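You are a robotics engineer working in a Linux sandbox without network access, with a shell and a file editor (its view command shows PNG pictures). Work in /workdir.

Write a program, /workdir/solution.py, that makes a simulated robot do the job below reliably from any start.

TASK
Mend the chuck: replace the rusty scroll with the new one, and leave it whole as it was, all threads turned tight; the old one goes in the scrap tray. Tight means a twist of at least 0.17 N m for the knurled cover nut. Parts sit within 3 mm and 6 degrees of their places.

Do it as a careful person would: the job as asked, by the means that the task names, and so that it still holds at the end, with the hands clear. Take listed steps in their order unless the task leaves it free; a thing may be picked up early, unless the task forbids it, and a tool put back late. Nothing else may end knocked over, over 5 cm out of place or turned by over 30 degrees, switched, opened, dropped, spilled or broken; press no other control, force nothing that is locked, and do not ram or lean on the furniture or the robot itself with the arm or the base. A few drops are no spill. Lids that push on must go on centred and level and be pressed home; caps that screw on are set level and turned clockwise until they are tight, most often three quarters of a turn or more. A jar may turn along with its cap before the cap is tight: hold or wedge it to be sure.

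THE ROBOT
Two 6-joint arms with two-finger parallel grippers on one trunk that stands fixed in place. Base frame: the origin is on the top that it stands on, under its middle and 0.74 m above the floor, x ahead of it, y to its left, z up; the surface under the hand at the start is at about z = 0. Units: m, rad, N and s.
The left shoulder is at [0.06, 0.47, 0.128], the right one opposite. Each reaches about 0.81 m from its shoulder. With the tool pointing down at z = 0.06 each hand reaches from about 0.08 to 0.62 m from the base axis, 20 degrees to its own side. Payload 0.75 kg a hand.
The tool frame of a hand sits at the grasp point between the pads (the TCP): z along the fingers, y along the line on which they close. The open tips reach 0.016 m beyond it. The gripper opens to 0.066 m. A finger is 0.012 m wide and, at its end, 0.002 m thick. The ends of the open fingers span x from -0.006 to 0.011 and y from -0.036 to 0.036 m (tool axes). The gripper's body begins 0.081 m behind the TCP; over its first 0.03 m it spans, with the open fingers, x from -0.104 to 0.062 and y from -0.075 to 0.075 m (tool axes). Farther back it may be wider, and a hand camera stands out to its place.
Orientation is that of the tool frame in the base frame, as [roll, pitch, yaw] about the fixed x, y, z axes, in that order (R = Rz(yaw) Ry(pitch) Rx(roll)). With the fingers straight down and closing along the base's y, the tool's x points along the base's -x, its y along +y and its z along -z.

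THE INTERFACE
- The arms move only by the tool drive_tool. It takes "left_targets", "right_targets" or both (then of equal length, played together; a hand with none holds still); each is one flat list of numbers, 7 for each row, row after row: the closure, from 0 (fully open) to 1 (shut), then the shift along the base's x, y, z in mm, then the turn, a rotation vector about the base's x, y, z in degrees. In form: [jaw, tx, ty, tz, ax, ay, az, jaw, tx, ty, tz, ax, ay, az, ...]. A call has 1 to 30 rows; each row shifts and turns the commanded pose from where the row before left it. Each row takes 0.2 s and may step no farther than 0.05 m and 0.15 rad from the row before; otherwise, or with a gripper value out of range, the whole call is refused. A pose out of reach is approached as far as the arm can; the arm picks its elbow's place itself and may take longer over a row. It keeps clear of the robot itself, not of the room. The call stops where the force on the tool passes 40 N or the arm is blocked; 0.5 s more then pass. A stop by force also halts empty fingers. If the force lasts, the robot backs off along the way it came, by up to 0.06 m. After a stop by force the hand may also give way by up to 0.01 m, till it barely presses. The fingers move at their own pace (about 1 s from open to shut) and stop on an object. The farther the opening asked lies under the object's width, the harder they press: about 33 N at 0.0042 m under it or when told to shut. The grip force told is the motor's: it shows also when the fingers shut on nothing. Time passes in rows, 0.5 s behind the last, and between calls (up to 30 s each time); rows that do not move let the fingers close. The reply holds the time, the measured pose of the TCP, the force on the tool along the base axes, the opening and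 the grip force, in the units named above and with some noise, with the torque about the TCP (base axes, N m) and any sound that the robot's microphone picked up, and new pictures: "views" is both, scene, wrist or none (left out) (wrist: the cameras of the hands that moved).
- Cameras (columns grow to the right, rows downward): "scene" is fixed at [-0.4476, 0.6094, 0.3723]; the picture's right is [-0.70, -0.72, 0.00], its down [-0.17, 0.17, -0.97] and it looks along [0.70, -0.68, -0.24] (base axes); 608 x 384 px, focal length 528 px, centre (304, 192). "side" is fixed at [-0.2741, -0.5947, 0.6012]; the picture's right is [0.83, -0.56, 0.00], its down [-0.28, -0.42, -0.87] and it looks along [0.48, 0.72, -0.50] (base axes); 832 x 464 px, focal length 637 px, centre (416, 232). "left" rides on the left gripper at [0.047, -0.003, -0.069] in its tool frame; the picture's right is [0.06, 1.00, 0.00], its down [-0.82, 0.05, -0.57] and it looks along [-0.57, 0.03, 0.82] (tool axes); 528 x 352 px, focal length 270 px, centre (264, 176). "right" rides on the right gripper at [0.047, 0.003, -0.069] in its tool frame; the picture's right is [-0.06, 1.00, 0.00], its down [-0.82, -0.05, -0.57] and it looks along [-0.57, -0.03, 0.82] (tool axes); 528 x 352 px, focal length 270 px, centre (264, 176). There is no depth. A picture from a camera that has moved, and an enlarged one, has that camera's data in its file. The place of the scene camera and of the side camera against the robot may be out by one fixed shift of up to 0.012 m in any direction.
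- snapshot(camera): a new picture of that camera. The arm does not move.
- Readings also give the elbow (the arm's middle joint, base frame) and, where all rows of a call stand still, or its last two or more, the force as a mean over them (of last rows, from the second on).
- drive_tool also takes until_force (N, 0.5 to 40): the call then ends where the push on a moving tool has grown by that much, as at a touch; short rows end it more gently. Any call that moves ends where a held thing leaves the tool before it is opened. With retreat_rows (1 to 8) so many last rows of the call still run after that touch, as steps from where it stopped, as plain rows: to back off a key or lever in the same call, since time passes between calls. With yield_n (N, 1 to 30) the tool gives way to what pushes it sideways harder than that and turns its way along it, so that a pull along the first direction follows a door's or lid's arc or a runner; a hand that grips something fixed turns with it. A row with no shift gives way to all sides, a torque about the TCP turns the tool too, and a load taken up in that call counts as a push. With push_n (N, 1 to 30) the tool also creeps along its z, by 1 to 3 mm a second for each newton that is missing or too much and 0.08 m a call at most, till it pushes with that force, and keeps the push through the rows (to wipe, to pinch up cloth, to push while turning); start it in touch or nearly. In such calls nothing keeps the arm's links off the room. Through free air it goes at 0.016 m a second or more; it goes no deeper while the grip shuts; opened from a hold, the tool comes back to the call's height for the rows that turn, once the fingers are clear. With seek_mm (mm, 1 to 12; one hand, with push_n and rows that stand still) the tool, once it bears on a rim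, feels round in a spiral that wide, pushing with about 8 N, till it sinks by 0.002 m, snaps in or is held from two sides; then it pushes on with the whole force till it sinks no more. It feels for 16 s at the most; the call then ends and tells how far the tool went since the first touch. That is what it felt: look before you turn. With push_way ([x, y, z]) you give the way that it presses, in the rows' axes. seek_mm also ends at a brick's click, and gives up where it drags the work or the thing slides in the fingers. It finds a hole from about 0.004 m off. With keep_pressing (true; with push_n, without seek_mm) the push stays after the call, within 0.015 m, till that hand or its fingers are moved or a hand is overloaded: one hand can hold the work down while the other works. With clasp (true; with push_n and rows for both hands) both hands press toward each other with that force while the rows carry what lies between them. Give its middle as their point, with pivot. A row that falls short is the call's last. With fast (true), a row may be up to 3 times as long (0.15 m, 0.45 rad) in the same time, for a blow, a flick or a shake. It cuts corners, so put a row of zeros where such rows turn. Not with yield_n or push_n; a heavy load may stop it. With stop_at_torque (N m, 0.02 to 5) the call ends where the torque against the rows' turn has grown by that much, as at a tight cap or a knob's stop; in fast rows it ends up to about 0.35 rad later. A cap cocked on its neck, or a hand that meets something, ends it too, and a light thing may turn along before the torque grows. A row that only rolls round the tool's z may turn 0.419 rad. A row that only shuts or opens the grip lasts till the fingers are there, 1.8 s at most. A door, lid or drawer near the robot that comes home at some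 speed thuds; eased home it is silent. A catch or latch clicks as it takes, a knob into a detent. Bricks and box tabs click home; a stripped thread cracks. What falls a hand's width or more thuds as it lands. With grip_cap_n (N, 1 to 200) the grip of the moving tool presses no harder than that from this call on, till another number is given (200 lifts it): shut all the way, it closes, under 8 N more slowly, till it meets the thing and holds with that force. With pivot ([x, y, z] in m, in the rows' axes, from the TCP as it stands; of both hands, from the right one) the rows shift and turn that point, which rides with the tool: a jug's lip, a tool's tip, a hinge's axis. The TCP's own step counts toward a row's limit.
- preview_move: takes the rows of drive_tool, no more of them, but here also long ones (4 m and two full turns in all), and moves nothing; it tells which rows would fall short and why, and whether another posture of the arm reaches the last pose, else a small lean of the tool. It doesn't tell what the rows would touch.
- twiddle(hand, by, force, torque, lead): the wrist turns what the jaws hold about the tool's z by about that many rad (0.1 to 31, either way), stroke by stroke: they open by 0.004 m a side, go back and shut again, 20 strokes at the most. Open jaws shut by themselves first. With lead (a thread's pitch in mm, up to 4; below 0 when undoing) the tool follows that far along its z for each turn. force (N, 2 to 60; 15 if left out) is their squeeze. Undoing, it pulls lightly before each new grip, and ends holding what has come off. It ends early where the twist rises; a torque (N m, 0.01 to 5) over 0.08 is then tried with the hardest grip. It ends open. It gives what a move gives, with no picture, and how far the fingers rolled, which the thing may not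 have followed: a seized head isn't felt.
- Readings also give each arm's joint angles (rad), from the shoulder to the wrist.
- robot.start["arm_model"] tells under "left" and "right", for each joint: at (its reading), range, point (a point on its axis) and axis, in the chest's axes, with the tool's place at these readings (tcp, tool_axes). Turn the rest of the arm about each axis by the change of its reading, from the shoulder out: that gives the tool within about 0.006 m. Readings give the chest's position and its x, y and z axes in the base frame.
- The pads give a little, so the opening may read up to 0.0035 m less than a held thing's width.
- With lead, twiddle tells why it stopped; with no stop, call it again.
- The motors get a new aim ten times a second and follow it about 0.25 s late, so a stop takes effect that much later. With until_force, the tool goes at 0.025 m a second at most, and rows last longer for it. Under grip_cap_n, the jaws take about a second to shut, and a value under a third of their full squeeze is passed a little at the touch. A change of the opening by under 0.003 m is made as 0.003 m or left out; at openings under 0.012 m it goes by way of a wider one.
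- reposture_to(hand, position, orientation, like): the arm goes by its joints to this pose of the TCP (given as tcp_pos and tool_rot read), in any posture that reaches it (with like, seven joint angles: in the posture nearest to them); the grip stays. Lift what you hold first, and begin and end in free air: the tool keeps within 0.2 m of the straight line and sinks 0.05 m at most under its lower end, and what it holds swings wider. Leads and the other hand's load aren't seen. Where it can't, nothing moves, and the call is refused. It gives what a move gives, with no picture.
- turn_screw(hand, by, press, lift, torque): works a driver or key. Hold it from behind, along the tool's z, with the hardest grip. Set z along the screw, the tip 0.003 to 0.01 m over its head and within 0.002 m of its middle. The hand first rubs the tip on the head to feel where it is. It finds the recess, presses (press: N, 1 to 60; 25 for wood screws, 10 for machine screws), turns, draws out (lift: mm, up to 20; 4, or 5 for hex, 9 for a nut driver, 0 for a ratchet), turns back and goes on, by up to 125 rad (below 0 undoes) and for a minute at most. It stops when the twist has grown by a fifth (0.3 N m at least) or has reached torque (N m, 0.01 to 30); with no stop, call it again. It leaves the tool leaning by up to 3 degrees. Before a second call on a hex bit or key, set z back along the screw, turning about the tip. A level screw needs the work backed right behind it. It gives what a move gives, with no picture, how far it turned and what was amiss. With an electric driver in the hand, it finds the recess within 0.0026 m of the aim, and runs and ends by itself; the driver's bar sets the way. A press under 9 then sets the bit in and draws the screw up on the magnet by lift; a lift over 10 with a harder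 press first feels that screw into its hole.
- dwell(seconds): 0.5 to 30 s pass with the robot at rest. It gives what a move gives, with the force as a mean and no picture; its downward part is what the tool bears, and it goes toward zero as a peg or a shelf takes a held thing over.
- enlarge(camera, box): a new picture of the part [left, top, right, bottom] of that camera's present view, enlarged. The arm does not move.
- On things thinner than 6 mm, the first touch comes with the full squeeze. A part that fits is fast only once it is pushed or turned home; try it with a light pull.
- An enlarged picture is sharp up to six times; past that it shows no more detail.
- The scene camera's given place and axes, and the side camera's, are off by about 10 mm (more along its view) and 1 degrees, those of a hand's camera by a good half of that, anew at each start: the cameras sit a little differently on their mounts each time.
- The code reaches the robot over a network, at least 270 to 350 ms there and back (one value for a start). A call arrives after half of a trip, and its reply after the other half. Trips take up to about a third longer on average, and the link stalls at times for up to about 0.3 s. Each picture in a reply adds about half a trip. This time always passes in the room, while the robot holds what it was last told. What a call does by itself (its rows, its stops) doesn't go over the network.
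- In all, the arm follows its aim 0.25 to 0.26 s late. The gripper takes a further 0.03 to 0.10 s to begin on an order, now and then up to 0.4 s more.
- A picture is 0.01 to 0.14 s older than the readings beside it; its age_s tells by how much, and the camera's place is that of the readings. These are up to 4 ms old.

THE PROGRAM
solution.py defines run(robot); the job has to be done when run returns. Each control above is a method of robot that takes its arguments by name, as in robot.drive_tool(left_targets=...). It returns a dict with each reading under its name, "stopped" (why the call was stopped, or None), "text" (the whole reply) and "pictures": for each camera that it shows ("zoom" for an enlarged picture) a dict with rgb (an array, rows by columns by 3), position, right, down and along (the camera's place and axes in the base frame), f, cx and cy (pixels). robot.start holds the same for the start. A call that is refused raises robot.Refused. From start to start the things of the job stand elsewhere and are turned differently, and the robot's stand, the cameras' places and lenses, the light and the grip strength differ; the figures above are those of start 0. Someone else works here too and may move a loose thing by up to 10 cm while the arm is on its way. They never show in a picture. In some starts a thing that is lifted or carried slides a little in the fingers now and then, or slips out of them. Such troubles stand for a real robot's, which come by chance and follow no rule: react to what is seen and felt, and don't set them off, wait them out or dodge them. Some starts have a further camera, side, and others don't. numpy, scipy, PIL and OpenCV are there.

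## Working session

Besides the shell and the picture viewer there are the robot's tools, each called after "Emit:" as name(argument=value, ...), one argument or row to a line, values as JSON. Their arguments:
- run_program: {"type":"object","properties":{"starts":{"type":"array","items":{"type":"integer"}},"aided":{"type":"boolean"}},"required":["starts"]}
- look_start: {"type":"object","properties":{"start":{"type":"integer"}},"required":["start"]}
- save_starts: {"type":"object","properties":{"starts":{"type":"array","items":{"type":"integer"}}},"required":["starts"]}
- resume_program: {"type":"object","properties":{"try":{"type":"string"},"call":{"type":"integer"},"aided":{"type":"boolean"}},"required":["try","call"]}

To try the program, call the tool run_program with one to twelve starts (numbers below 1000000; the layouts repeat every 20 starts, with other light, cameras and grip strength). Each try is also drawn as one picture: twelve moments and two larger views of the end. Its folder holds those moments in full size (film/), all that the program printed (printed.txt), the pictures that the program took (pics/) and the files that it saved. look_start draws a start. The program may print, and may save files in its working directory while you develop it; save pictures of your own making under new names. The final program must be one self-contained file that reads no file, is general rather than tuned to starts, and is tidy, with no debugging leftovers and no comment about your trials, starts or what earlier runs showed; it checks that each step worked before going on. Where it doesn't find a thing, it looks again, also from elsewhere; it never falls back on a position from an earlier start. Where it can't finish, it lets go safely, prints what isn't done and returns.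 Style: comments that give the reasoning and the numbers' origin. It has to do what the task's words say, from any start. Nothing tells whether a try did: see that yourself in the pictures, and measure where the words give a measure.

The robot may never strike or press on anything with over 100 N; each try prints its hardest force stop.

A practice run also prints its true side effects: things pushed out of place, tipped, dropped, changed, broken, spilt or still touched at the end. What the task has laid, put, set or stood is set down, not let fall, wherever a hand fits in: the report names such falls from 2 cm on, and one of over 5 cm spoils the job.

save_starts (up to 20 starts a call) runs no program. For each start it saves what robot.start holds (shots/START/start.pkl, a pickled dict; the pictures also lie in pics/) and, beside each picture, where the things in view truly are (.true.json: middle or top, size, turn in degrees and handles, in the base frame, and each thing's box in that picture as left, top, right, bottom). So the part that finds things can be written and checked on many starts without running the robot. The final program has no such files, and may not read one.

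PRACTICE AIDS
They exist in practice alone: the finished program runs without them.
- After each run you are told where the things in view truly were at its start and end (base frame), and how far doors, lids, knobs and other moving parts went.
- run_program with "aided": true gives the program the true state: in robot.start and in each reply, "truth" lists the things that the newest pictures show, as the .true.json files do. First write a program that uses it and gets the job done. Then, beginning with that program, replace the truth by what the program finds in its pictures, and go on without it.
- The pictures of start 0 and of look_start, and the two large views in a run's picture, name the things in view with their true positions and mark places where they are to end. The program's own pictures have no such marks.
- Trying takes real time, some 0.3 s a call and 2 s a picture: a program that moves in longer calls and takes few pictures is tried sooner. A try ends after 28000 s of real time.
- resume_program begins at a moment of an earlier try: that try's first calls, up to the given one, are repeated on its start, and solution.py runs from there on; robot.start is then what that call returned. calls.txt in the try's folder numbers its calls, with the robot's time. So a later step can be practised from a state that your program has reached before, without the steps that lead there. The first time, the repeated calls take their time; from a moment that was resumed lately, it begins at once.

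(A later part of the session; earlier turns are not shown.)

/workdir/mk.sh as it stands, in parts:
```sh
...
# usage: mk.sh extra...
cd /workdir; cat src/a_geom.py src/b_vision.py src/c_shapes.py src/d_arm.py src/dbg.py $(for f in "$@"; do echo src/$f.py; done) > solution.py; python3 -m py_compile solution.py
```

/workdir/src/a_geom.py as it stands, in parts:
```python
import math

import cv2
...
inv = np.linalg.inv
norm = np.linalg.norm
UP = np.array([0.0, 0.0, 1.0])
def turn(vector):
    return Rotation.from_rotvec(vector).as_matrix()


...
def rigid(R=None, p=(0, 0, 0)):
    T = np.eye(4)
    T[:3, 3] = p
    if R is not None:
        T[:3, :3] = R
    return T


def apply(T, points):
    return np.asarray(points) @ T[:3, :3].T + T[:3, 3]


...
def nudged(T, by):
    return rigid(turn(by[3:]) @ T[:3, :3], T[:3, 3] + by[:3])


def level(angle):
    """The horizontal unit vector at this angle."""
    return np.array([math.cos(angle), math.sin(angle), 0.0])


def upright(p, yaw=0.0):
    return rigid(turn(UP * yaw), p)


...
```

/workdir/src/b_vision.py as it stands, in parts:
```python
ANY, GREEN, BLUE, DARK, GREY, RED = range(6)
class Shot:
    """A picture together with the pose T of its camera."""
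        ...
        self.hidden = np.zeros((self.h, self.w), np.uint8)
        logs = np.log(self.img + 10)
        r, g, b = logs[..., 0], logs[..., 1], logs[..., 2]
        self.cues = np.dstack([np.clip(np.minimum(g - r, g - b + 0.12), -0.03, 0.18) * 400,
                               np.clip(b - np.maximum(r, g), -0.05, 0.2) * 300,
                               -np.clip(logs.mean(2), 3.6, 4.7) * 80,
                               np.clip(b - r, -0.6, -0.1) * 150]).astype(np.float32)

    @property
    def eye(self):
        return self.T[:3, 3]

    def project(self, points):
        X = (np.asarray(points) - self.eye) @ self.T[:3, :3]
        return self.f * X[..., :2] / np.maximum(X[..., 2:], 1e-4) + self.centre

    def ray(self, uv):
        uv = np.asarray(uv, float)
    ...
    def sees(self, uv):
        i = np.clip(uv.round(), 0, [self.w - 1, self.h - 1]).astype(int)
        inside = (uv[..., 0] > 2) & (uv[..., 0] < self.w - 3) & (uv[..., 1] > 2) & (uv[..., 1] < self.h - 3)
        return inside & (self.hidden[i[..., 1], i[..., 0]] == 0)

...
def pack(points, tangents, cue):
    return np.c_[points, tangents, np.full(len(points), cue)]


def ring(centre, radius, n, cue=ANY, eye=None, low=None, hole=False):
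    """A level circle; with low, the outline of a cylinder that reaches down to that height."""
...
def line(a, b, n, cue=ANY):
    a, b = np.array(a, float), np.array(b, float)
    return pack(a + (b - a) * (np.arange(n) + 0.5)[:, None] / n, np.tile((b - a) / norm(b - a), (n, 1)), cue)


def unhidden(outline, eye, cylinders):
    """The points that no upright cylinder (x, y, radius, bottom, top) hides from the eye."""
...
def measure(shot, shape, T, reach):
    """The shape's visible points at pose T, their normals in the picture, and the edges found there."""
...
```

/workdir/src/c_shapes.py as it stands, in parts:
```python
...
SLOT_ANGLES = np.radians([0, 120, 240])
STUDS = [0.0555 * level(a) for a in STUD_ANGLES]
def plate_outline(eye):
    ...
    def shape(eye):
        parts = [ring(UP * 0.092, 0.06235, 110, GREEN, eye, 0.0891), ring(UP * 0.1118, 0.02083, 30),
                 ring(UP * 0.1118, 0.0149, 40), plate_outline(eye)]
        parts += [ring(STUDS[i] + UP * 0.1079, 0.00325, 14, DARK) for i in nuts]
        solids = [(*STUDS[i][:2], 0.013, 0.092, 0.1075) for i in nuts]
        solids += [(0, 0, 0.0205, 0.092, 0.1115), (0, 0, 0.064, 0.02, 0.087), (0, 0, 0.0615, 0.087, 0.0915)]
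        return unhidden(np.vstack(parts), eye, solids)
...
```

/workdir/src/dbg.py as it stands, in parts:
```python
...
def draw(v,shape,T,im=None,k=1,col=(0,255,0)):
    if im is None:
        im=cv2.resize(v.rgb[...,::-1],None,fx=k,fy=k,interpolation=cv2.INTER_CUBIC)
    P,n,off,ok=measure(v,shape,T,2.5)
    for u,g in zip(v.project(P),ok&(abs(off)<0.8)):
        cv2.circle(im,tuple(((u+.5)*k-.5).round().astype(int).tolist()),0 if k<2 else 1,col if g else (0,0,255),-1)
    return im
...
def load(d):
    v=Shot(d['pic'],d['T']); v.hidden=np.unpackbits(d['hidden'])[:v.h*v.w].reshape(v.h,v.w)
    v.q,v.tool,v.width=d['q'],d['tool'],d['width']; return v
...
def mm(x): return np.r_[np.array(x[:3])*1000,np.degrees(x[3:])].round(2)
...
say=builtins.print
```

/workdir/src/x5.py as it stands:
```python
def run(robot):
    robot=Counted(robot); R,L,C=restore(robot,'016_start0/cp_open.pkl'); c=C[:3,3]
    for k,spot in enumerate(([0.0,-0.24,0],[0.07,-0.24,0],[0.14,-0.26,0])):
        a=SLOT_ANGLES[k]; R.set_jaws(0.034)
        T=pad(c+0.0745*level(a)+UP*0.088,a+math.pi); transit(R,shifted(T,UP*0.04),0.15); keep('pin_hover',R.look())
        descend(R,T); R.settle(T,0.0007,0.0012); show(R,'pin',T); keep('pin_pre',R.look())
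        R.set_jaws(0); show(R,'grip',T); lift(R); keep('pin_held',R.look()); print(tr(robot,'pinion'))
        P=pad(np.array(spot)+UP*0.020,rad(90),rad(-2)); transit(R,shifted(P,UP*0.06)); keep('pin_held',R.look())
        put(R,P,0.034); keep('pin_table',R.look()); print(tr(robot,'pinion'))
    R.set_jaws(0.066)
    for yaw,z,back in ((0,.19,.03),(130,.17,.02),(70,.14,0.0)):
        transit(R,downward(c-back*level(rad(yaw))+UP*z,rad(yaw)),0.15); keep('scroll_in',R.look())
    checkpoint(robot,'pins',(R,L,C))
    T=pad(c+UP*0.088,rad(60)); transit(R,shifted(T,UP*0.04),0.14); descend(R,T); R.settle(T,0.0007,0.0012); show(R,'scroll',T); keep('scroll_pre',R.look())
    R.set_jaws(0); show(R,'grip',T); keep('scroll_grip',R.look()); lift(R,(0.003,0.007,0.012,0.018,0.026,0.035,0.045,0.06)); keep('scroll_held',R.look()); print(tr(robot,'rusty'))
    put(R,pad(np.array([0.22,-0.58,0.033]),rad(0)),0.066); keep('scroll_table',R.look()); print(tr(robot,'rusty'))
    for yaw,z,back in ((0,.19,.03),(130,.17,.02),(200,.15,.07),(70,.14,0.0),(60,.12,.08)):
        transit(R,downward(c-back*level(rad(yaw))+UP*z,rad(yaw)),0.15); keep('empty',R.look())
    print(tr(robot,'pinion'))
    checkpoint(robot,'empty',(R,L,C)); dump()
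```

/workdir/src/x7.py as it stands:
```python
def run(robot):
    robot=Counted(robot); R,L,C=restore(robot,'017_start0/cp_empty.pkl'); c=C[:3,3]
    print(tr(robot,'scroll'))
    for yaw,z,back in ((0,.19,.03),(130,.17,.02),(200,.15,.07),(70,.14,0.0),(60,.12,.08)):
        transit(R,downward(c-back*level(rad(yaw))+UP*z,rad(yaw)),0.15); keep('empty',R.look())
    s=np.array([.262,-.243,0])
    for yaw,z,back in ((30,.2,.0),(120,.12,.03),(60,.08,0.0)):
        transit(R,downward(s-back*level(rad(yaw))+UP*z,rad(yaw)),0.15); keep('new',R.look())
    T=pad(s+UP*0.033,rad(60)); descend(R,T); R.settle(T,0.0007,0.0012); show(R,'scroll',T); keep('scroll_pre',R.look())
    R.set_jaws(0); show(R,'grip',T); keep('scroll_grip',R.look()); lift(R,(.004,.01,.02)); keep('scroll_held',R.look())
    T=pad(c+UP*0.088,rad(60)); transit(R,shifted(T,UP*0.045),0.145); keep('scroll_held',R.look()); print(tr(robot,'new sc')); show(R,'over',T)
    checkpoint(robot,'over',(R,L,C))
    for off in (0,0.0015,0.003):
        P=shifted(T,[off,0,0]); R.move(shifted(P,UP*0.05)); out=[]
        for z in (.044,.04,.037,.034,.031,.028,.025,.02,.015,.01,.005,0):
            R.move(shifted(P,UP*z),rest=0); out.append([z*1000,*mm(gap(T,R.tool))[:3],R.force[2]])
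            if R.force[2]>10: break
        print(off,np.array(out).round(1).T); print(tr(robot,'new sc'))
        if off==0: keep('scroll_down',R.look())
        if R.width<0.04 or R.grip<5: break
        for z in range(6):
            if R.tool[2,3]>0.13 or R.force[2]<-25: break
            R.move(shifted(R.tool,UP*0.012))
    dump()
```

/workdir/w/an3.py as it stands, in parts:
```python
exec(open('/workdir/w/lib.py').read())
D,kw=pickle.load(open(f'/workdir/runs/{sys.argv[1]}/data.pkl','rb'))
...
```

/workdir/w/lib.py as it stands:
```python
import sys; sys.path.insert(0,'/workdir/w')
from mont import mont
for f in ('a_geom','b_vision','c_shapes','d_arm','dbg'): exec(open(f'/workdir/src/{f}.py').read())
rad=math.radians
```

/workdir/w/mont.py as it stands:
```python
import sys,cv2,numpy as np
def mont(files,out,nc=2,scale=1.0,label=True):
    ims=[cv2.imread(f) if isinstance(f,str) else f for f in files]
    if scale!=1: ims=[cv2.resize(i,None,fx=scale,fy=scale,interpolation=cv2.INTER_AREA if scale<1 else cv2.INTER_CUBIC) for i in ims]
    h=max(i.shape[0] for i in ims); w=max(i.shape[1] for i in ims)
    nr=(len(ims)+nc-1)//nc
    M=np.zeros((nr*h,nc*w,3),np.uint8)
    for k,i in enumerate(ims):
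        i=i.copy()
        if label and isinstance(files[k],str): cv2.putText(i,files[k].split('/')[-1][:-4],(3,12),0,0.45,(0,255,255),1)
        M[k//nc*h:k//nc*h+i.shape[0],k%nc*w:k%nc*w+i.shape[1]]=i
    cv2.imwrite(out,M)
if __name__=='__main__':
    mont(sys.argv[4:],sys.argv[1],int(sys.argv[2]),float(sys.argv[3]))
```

View /workdir/w/a.png

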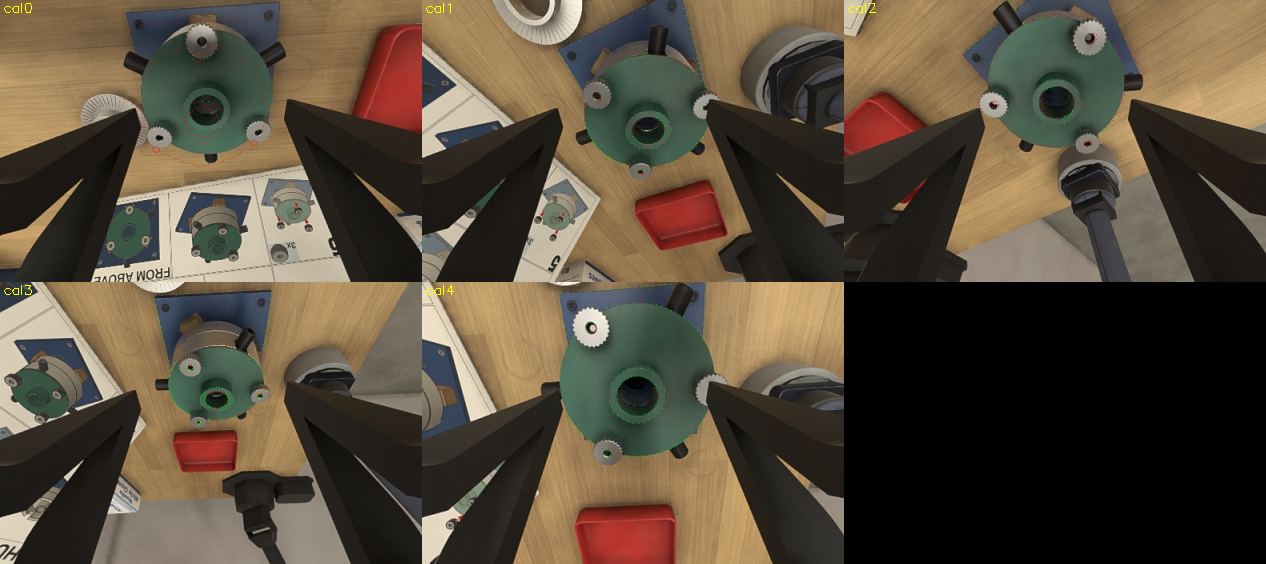

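```bash
cd /workdir; cat > w/geo.py <<'EOF'
exec(open('/workdir/w/lib.py').read())
G=dict(ro=.0625,zr=.088,ri=.049,rbi=.015,rbo=.0195,zb=.087,sw=.0088,rs=.0025,zs=.1,
 s_ro=.0475,s_zo=.007,s_lo=0.0,s_rh=.0252,s_zh=.031,s_ri=.0203,s_zi=.031,
 c_rh=.004,c_zh=.004, n_r=.0114,n_a=.0005,n_z=.0158,n_rh=.00325,n_zh=.0155,
 p_r=.008,p_l=.036,p_r1=.0097,p_r2=.0068,p_e=.0)
CULL=[True]
def cull(E,keepmask):
    E=np.c_[E[:,:7],np.arange(len(E))]
    return E[keepmask] if CULL[0] else E
def vis(E,eye,solids):
    E=np.c_[E,np.arange(len(E))]; m=np.zeros(len(E),bool); m[unhidden(E,eye,solids)[:,7].astype(int)]=True; return m
def body(eye):
    g=G; rim=np.vstack([ring(UP*g['zr'],g['ro'],90),ring(UP*g['zr'],g['ri'],72,hole=True)])
    ok=np.ones(len(rim),bool)
    for a in SLOT_ANGLES: ok&=~((abs(rim[:,:3]@level(a+np.pi/2))<.011)&(rim[:,:3]@level(a)>0))
    P=[rim[ok],ring(UP*g['zb'],g['rbi'],30,DARK),ring(UP*g['zb'],g['rbo'],30)]
    for a in SLOT_ANGLES:
        for s in (1,-1): P.append(line(*[r*level(a)+s*g['sw']*level(a+np.pi/2)+UP*g['zr'] for r in (.05,.06)],5))
    P+=[ring(s+UP*g['zs'],g['rs'],8) for s in STUDS]
    P.append(plate_outline(eye)); E=np.vstack(P)
    m=vis(E,eye,[(*s[:2],.003,.088,.098) for s in STUDS]); n=96; m[-n:]&=vis(E[-n:],eye,[(0,0,.064,.02,.087)])
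    return cull(E,m)
def scroll(eye):
    g=G; E=np.vstack([ring(UP*g['s_zo'],g['s_ro'],90),ring(UP*g['s_zh'],g['s_rh'],48),ring(UP*g['s_zi'],g['s_ri'],48,hole=True)])
    return cull(E,vis(E,eye,[(0,0,.0245,.008,.03)]))
def cover(eye):
    g=G; E=np.vstack([ring(UP*.004,0.06235,110,GREEN,eye,0.0011),ring(UP*0.0238,0.02083,30),ring(UP*0.0238,0.0149,40)]+[ring(s+UP*g['c_zh'],g['c_rh'],14,hole=True) for s in STUDS])
    return cull(E,vis(E,eye,[(0,0,.0205,.004,.0235)]))
def nut(eye):
    g=G; a=(np.arange(96)+.5)*2*np.pi/96; r=g['n_r']+g['n_a']*np.cos(24*a); dr=-24*g['n_a']*np.sin(24*a); u=np.c_[np.cos(a),np.sin(a),0*a]
    t=r[:,None]*np.cross(UP,u)+dr[:,None]*u
    E=np.vstack([pack(r[:,None]*u+UP*g['n_z'],t/norm(t,axis=1,keepdims=True),GREY),ring(UP*g['n_zh'],g['n_rh'],32,DARK)])
    return cull(E,np.ones(len(E),bool))
def frustum(eye,z0,r0,z1,r1,n,m):
    a=(np.arange(n)+.5)*2*np.pi/n; u=np.c_[np.cos(a),np.sin(a),0*a]; slope=(r0-r1)/(z1-z0); side=u+UP*slope; P=[];T=[];O=[];K=[]
    for z,r,cap in ((z0,r0,-UP),(z1,r1,UP)):
        p=r*u+UP*z; P.append(p); T.append(np.cross(UP,u)); O.append(side+cap); K.append((((eye-p)*side).sum(1)>0)!=((eye-p)@cap>0))
    d=math.hypot(*eye[:2]); half=math.acos(np.clip((r0-slope*(eye[2]-z0))/max(d,1e-6),-1,1))
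    for s in (1,-1):
        w=level(math.atan2(eye[1],eye[0])+s*half); e=line(r0*w+UP*z0,r1*w+UP*z1,m); P.append(e[:,:3]); T.append(e[:,3:6]); O.append(np.tile(w+UP*slope,(m,1))); K.append(np.ones(m,bool))
    P,T,O,K=np.vstack(P),np.vstack(T),np.vstack(O),np.concatenate(K)
    T=T*np.sign((np.cross(P-eye,T)*O).sum(1))[:,None]
    return pack(P,T,DARK),K
def pinion(eye):
    g=G; A,ka=frustum(eye,-.026+g['p_e'],g['p_r'],-.026+g['p_l'],g['p_r'],28,22); B,kb=frustum(eye,-.026+g['p_l'],g['p_r1'],.026-g['p_e'],g['p_r2'],28,10)
    ka[28:56]=False; kb[:28]=False
    ka&=vis(A,eye,[(0,0,.0092,.0105,.018)])
    return cull(np.vstack([A,B]),np.r_[ka,kb])
def bundle(shape,items,keys,reaches=(6,4,3,2,2),sig=(.0003,)*3+(.002,)*3):
    """items: (shot, group); groups share a pose"""
    groups={}; 
    for v,g,T,sp in items: groups.setdefault(g,(T,np.array(sp)))
    gs=list(groups); x=np.zeros(len(keys)+6*len(gs)+6*len(items)); G0={k:G[k] for k in keys}; nk=len(keys); sig=np.array(sig)
    def poses(x):
        for k,d in zip(keys,x): G[k]=G0[k]+d*1e-3
        return [nudged(nudged(groups[g][0],x[nk+6*gs.index(g):][:6]*groups[g][1]),x[nk+6*len(gs)+6*i:][:6]*sig) for i,(v,g,*_) in enumerate(items)]
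    for L in reaches:
        O=[]; CULL[0]=True
        for (v,*_),T in zip(items,poses(x)):
            eye=apply(inv(T),v.eye); E=shape(eye); P=apply(T,E[:,:3]); E=E[v.sees(v.project(P))]; k=v.f/270
            P,n,off,ok=measure(v,lambda e:E,T,max(2,round(L*k**.7))); O.append((eye,E[ok,7].astype(int),n[ok],v.project(P[ok])+off[ok,None]*n[ok],k**.7))
        CULL[0]=False; cache={}
        def f(x):
            r=[x[nk:],x[:nk]*.3]; Ts=poses(x); key=tuple(x[:nk])
            if key not in cache: cache[key]=[shape(o[0])[o[1],:3] for o in O]
            for (v,*_),T,(eye,idx,n,e,k),P in zip(items,Ts,O,cache[key]):
                d=((v.project(apply(T,P))-e)*n).sum(1)/k; c=max(.35,L/5); r.append(np.sign(d)*c*np.sqrt(np.log1p((d/c)**2))/.5)
            return np.concatenate(r)
        x=least_squares(f,x,max_nfev=8).x
    Ts=poses(x); CULL[0]=True
    say({k:round(G[k]*1000,2) for k in keys})
    for i,g in enumerate(gs): say(g,mm(x[nk+6*i:][:6]*groups[g][1]))
    return Ts
def data(run): return pickle.load(open(f'/workdir/runs/{run}/data.pkl','rb'))[0]
if __name__=='__main__':
    D16,D17,D19,D20=[data(f'0{n}_start0') for n in (16,17,19,20)]; C=upright([.17,0,0]); what=sys.argv[1]; free=[.003,.003,.001,.005,.005,.05]
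    if what=='body':
        it=[(load(d),'c',C,[1e-5]*6) for d in D19+D20+D17 if d['tag'] in('empty','body','scroll_in')][:14]; shape=body; keys='ro zr ri rbi rbo zb sw rs zs'.split()
    if what=='scroll':
        it=[(load(d),'n',upright([.262,-.243,0]),free) for d in D19+D20 if d['tag'] in('new','scroll_pre')]+[(load(d),'r',upright([.17,0,.055]),[.001,.001,.003,.002,.002,.01]) for d in D17 if d['tag'] in('scroll_in','scroll_pre')]; shape=scroll; keys='s_ro s_zo s_rh s_zh s_ri s_zi'.split()
    if what=='cover':
        it=[(load(d),'n',upright([.333,-.421,0],rad(-29)),free) for d in D20 if d['tag'] in('cover','wcover')]+[(load(d),'r',upright([.17,0,.088]),[.001,.001,.001,.002,.002,.01]) for d in D16 if d['tag'] in('nonuts',)]; shape=cover; keys='c_rh c_zh'.split()
    if what=='nut':
        it=[(load(d),'n',upright([.076,-.152,0],rad(float(sys.argv[2]))),free) for d in D20 if d['tag'] in('nut','wnut')]; shape=nut; keys='n_r n_a n_z n_rh n_zh'.split()
    if what=='pin':
        it=[(load(d),'n',rigid(turn(UP*np.pi/2)@turn([0,rad(87),0]),[.07,-.222,.009]),[.003,.003,.001,.02,.02,.05]) for d in D20 if d['tag'] in('pin','wpin')]; shape=pinion; keys='p_r p_l p_r1 p_r2 p_e'.split()
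    Ts=bundle(shape,it,keys,(10,6,4,3,2,2))
    mont([draw(v,shape,T) for (v,*_),T in zip(it,Ts)][-6:],f'w/a_{what}.png',3,1)
EOF
python3 w/geo.py body & python3 w/geo.py scroll; python3 w/geo.py cover; python3 w/geo.py nut 1; python3 w/geo.py nut 8;  python3 w/geo.py pin; wait; python3 w/mont.py w/a.png 1 1 w/a_body.png w/a_scroll.png
```

```text
{'s_ro': np.float64(47.36), 's_zo': np.float64(8.99), 's_rh': np.float64(24.85), 's_zh': np.float64(30.46), 's_ri': np.float64(19.68), 's_zi': np.float64(30.14)}
n [-1.36 -0.32 -0.06 -0.19  0.02  2.64]
r [ 0.08  0.18  0.63  0.05 -0.03  0.  ]
{'c_rh': np.float64(3.68), 'c_zh': np.float64(4.04)}
n [-2.67 -0.09 -0.77  0.31  0.43 -0.08]
r [ 0.03  0.21  0.24  0.03  0.01 -0.69]
{'n_r': np.float64(12.1), 'n_a': np.float64(-0.42), 'n_z': np.float64(15.76), 'n_rh': np.float64(3.34), 'n_zh': np.float64(15.7)}
n [-1.02  1.29  0.01  0.48 -0.33 -5.73]
{'n_r': np.float64(12.1), 'n_a': np.float64(-0.41), 'n_z': np.float64(15.76), 'n_rh': np.float64(3.34), 'n_zh': np.float64(15.7)}
n [-1.02  1.28  0.01  0.43 -0.37  2.24]
{'ro': np.float64(62.45), 'zr': np.float64(87.76), 'ri': np.float64(47.99), 'rbi': np.float64(14.92), 'rbo': np.float64(18.95), 'zb': np.float64(87.16), 'sw': np.float64(8.38), 'rs': np.float64(1.91), 'zs': np.float64(101.34)}
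c [ 0.  0. -0. -0.  0.  0.]
{'p_r': np.float64(7.79), 'p_l': np.float64(36.04), 'p_r1': np.float64(9.9), 'p_r2': np.float64(7.17), 'p_e': np.float64(0.12)}
n [-1.02  1.59  0.4  -0.55  0.   -0.04]
```

View /workdir/w/a.png

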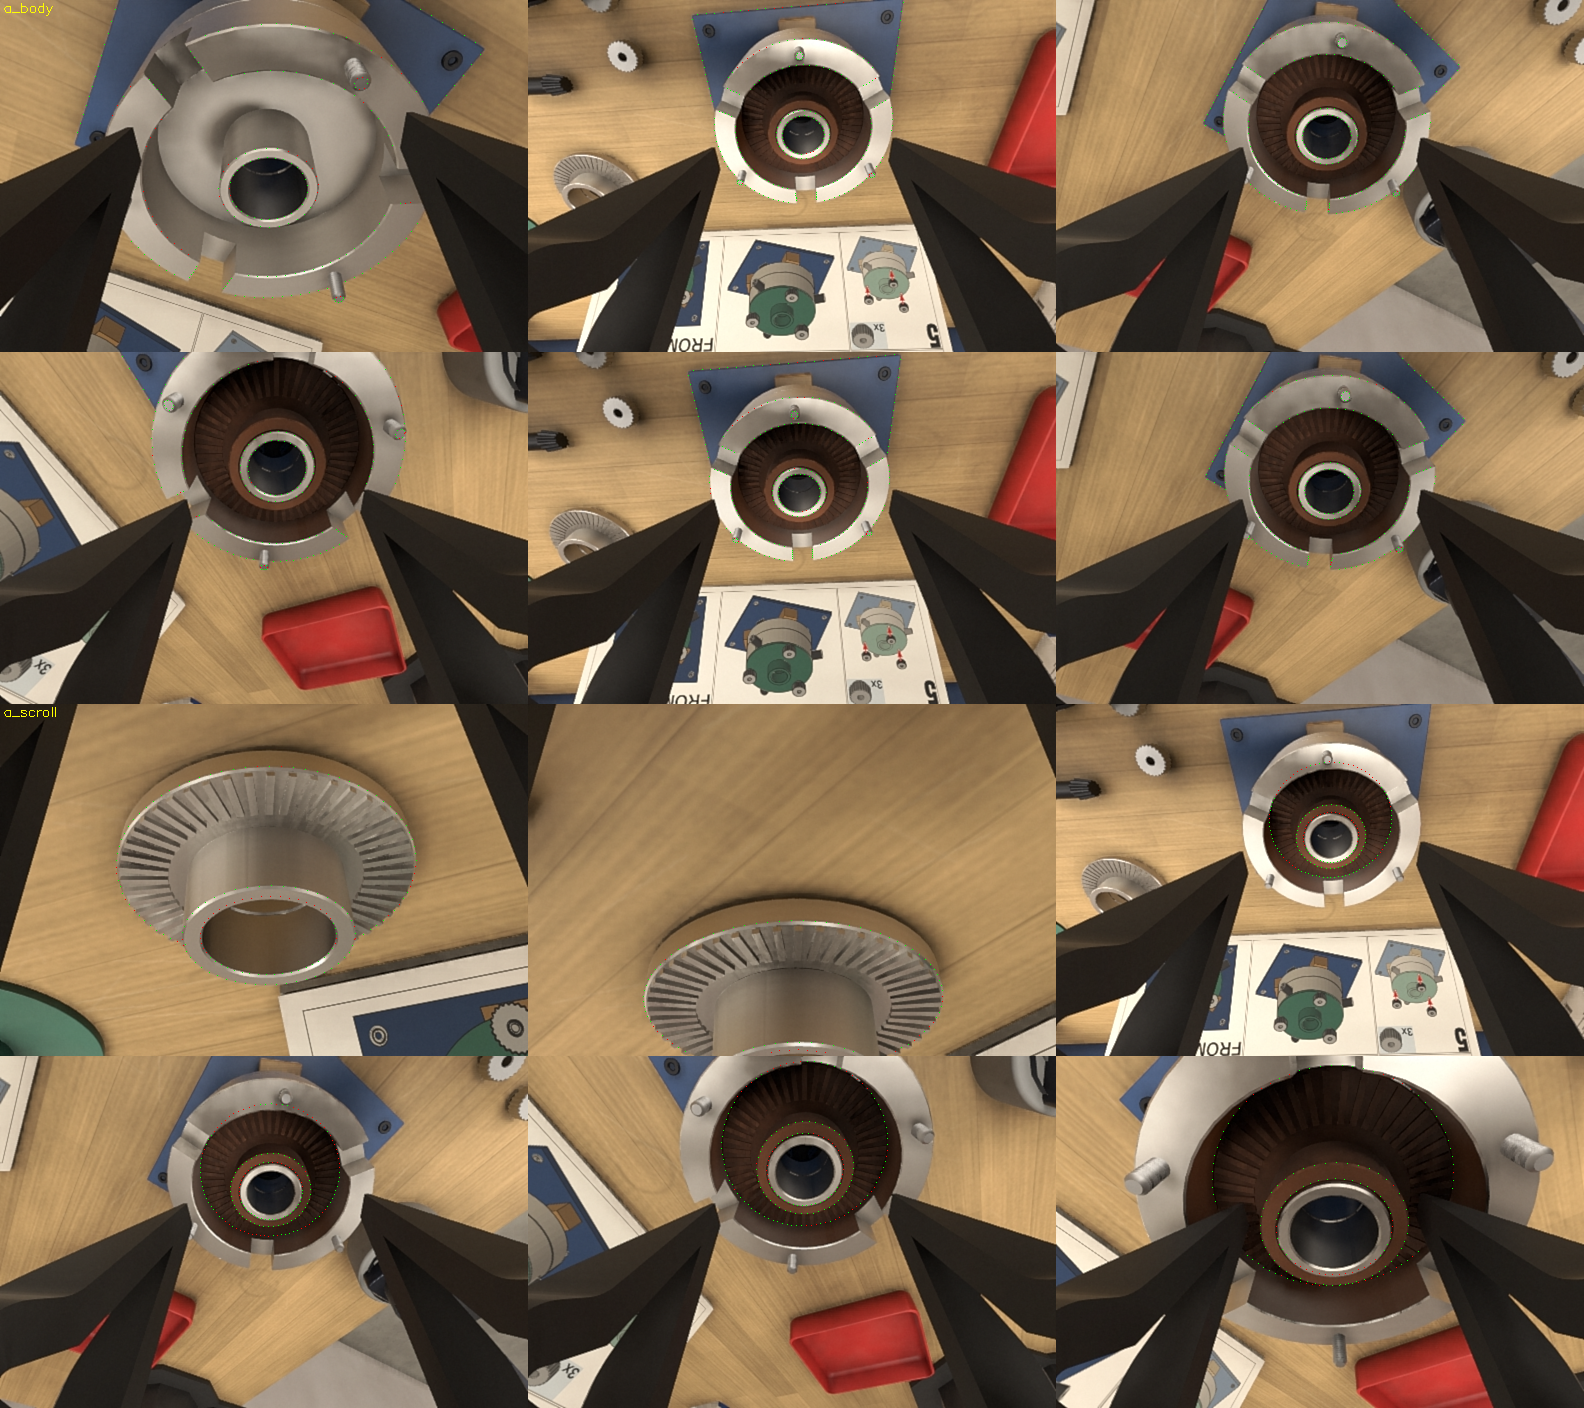

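```bash
cd /workdir; python3 - <<'EOF'
s=open('src/b_vision.py').read()
s=s.replace('''    @property
    def eye(self):''','''    @functools.cached_property
    def colours(self):
        """Masks of the materials. Colour is taken against the table's own, which cancels the camera's cast."""
        logs = np.log(cv2.GaussianBlur(self.img, (0, 0), 0.8) + 10)
        red, yellow, light = logs[..., 0] - logs[..., 1], logs[..., 1] - logs[..., 2], logs.mean(2)
        table = (abs(red - 0.23) < 0.13) & (abs(yellow - 0.42) < 0.17) & (light > 4.3)
        usual = [np.median(c[table]) for c in (red, yellow, light)] if table.mean() > 0.03 else (0.23, 0.42, 4.95)
        red, yellow, light = red - usual[0], yellow - usual[1], light - usual[2]
        return {'wood': (abs(red) < 0.085) & (abs(yellow) < 0.14) & (light > -0.85),
                'steel': (yellow < -0.13) & (red > -0.3) & (red < 0.02) & (light > -0.65),
                'rust': (red > 0.09) & (red < 0.55) & (yellow < 0.1),
                'red': red > 0.55,
                'green': (red < -0.33) & (yellow > -0.4),
                'black': (light < -0.85) & (red < 0.05) & (red > -0.33) & (yellow < -0.14)}

    @property
    def eye(self):''')
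open('src/b_vision.py','w').write(s)
s=open('src/a_geom.py').read().replace('import math\n','import functools\nimport math\n'); open('src/a_geom.py','w').write(s)
EOF
cat > w/col.py <<'EOF'
exec(open('/workdir/w/lib.py').read())
import glob
PAL=dict(wood=(60,140,190),steel=(255,255,255),rust=(255,0,255),red=(0,0,255),green=(0,200,0),black=(255,60,0))
def paint(v):
    im=np.zeros_like(v.rgb)
    for k,c in PAL.items(): im[v.colours[k]]=c
    return im
if __name__=='__main__':
    out=[]
    fs=[f'runs/021_start{s}/cal{i}.png' for s,i in((1,0),(2,3),(3,1),(4,0),(6,3),(7,1),(8,0))]+['runs/017_start0/pics/'+sorted(f for f in __import__('os').listdir('runs/017_start0/pics') if f.endswith('png'))[k] for k in(22,)]
    for f in fs:
        v=Shot(dict(rgb=cv2.imread(f)[...,::-1],f=270,cx=264,cy=176),np.eye(4)); out+=[np.ascontiguousarray(v.rgb[...,::-1]),paint(v)]
    mont(out,'w/a.png',4,0.7)
    for s in range(20):
        im=cv2.imread(f'shots/{s}/pics/000_right.png')[...,::-1].astype(float); l=np.log(im+10); r,y,L=l[...,0]-l[...,1],l[...,1]-l[...,2],l.mean(2); t=(abs(r-.23)<.13)&(abs(y-.42)<.17)&(L>4.3)
        say('%.2f %.2f %.2f %.2f |'%(t.mean(),*[np.median(c[t]) for c in(r,y,L)]),end=' ')
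EOF
python3 w/col.py
```

```text
0.31 0.21 0.35 4.96 | 0.38 0.20 0.35 4.97 | 0.19 0.18 0.37 4.97 | 0.37 0.15 0.29 4.95 | 0.35 0.19 0.36 4.98 | 0.35 0.17 0.30 4.96 | 0.29 0.23 0.36 4.85 | 0.21 0.16 0.31 5.01 | 0.38 0.18 0.35 4.84 | 0.33 0.21 0.33 4.79 | 0.28 0.16 0.32 4.96 | 0.26 0.18 0.32 4.94 | 0.23 0.18 0.33 4.91 | 0.25 0.15 0.28 4.92 | 0.21 0.19 0.29 4.92 | 0.30 0.18 0.33 4.95 | 0.40 0.18 0.31 4.90 | 0.36 0.23 0.41 4.86 | 0.23 0.20 0.29 4.93 | 0.40 0.14 0.33 4.90 | 
```

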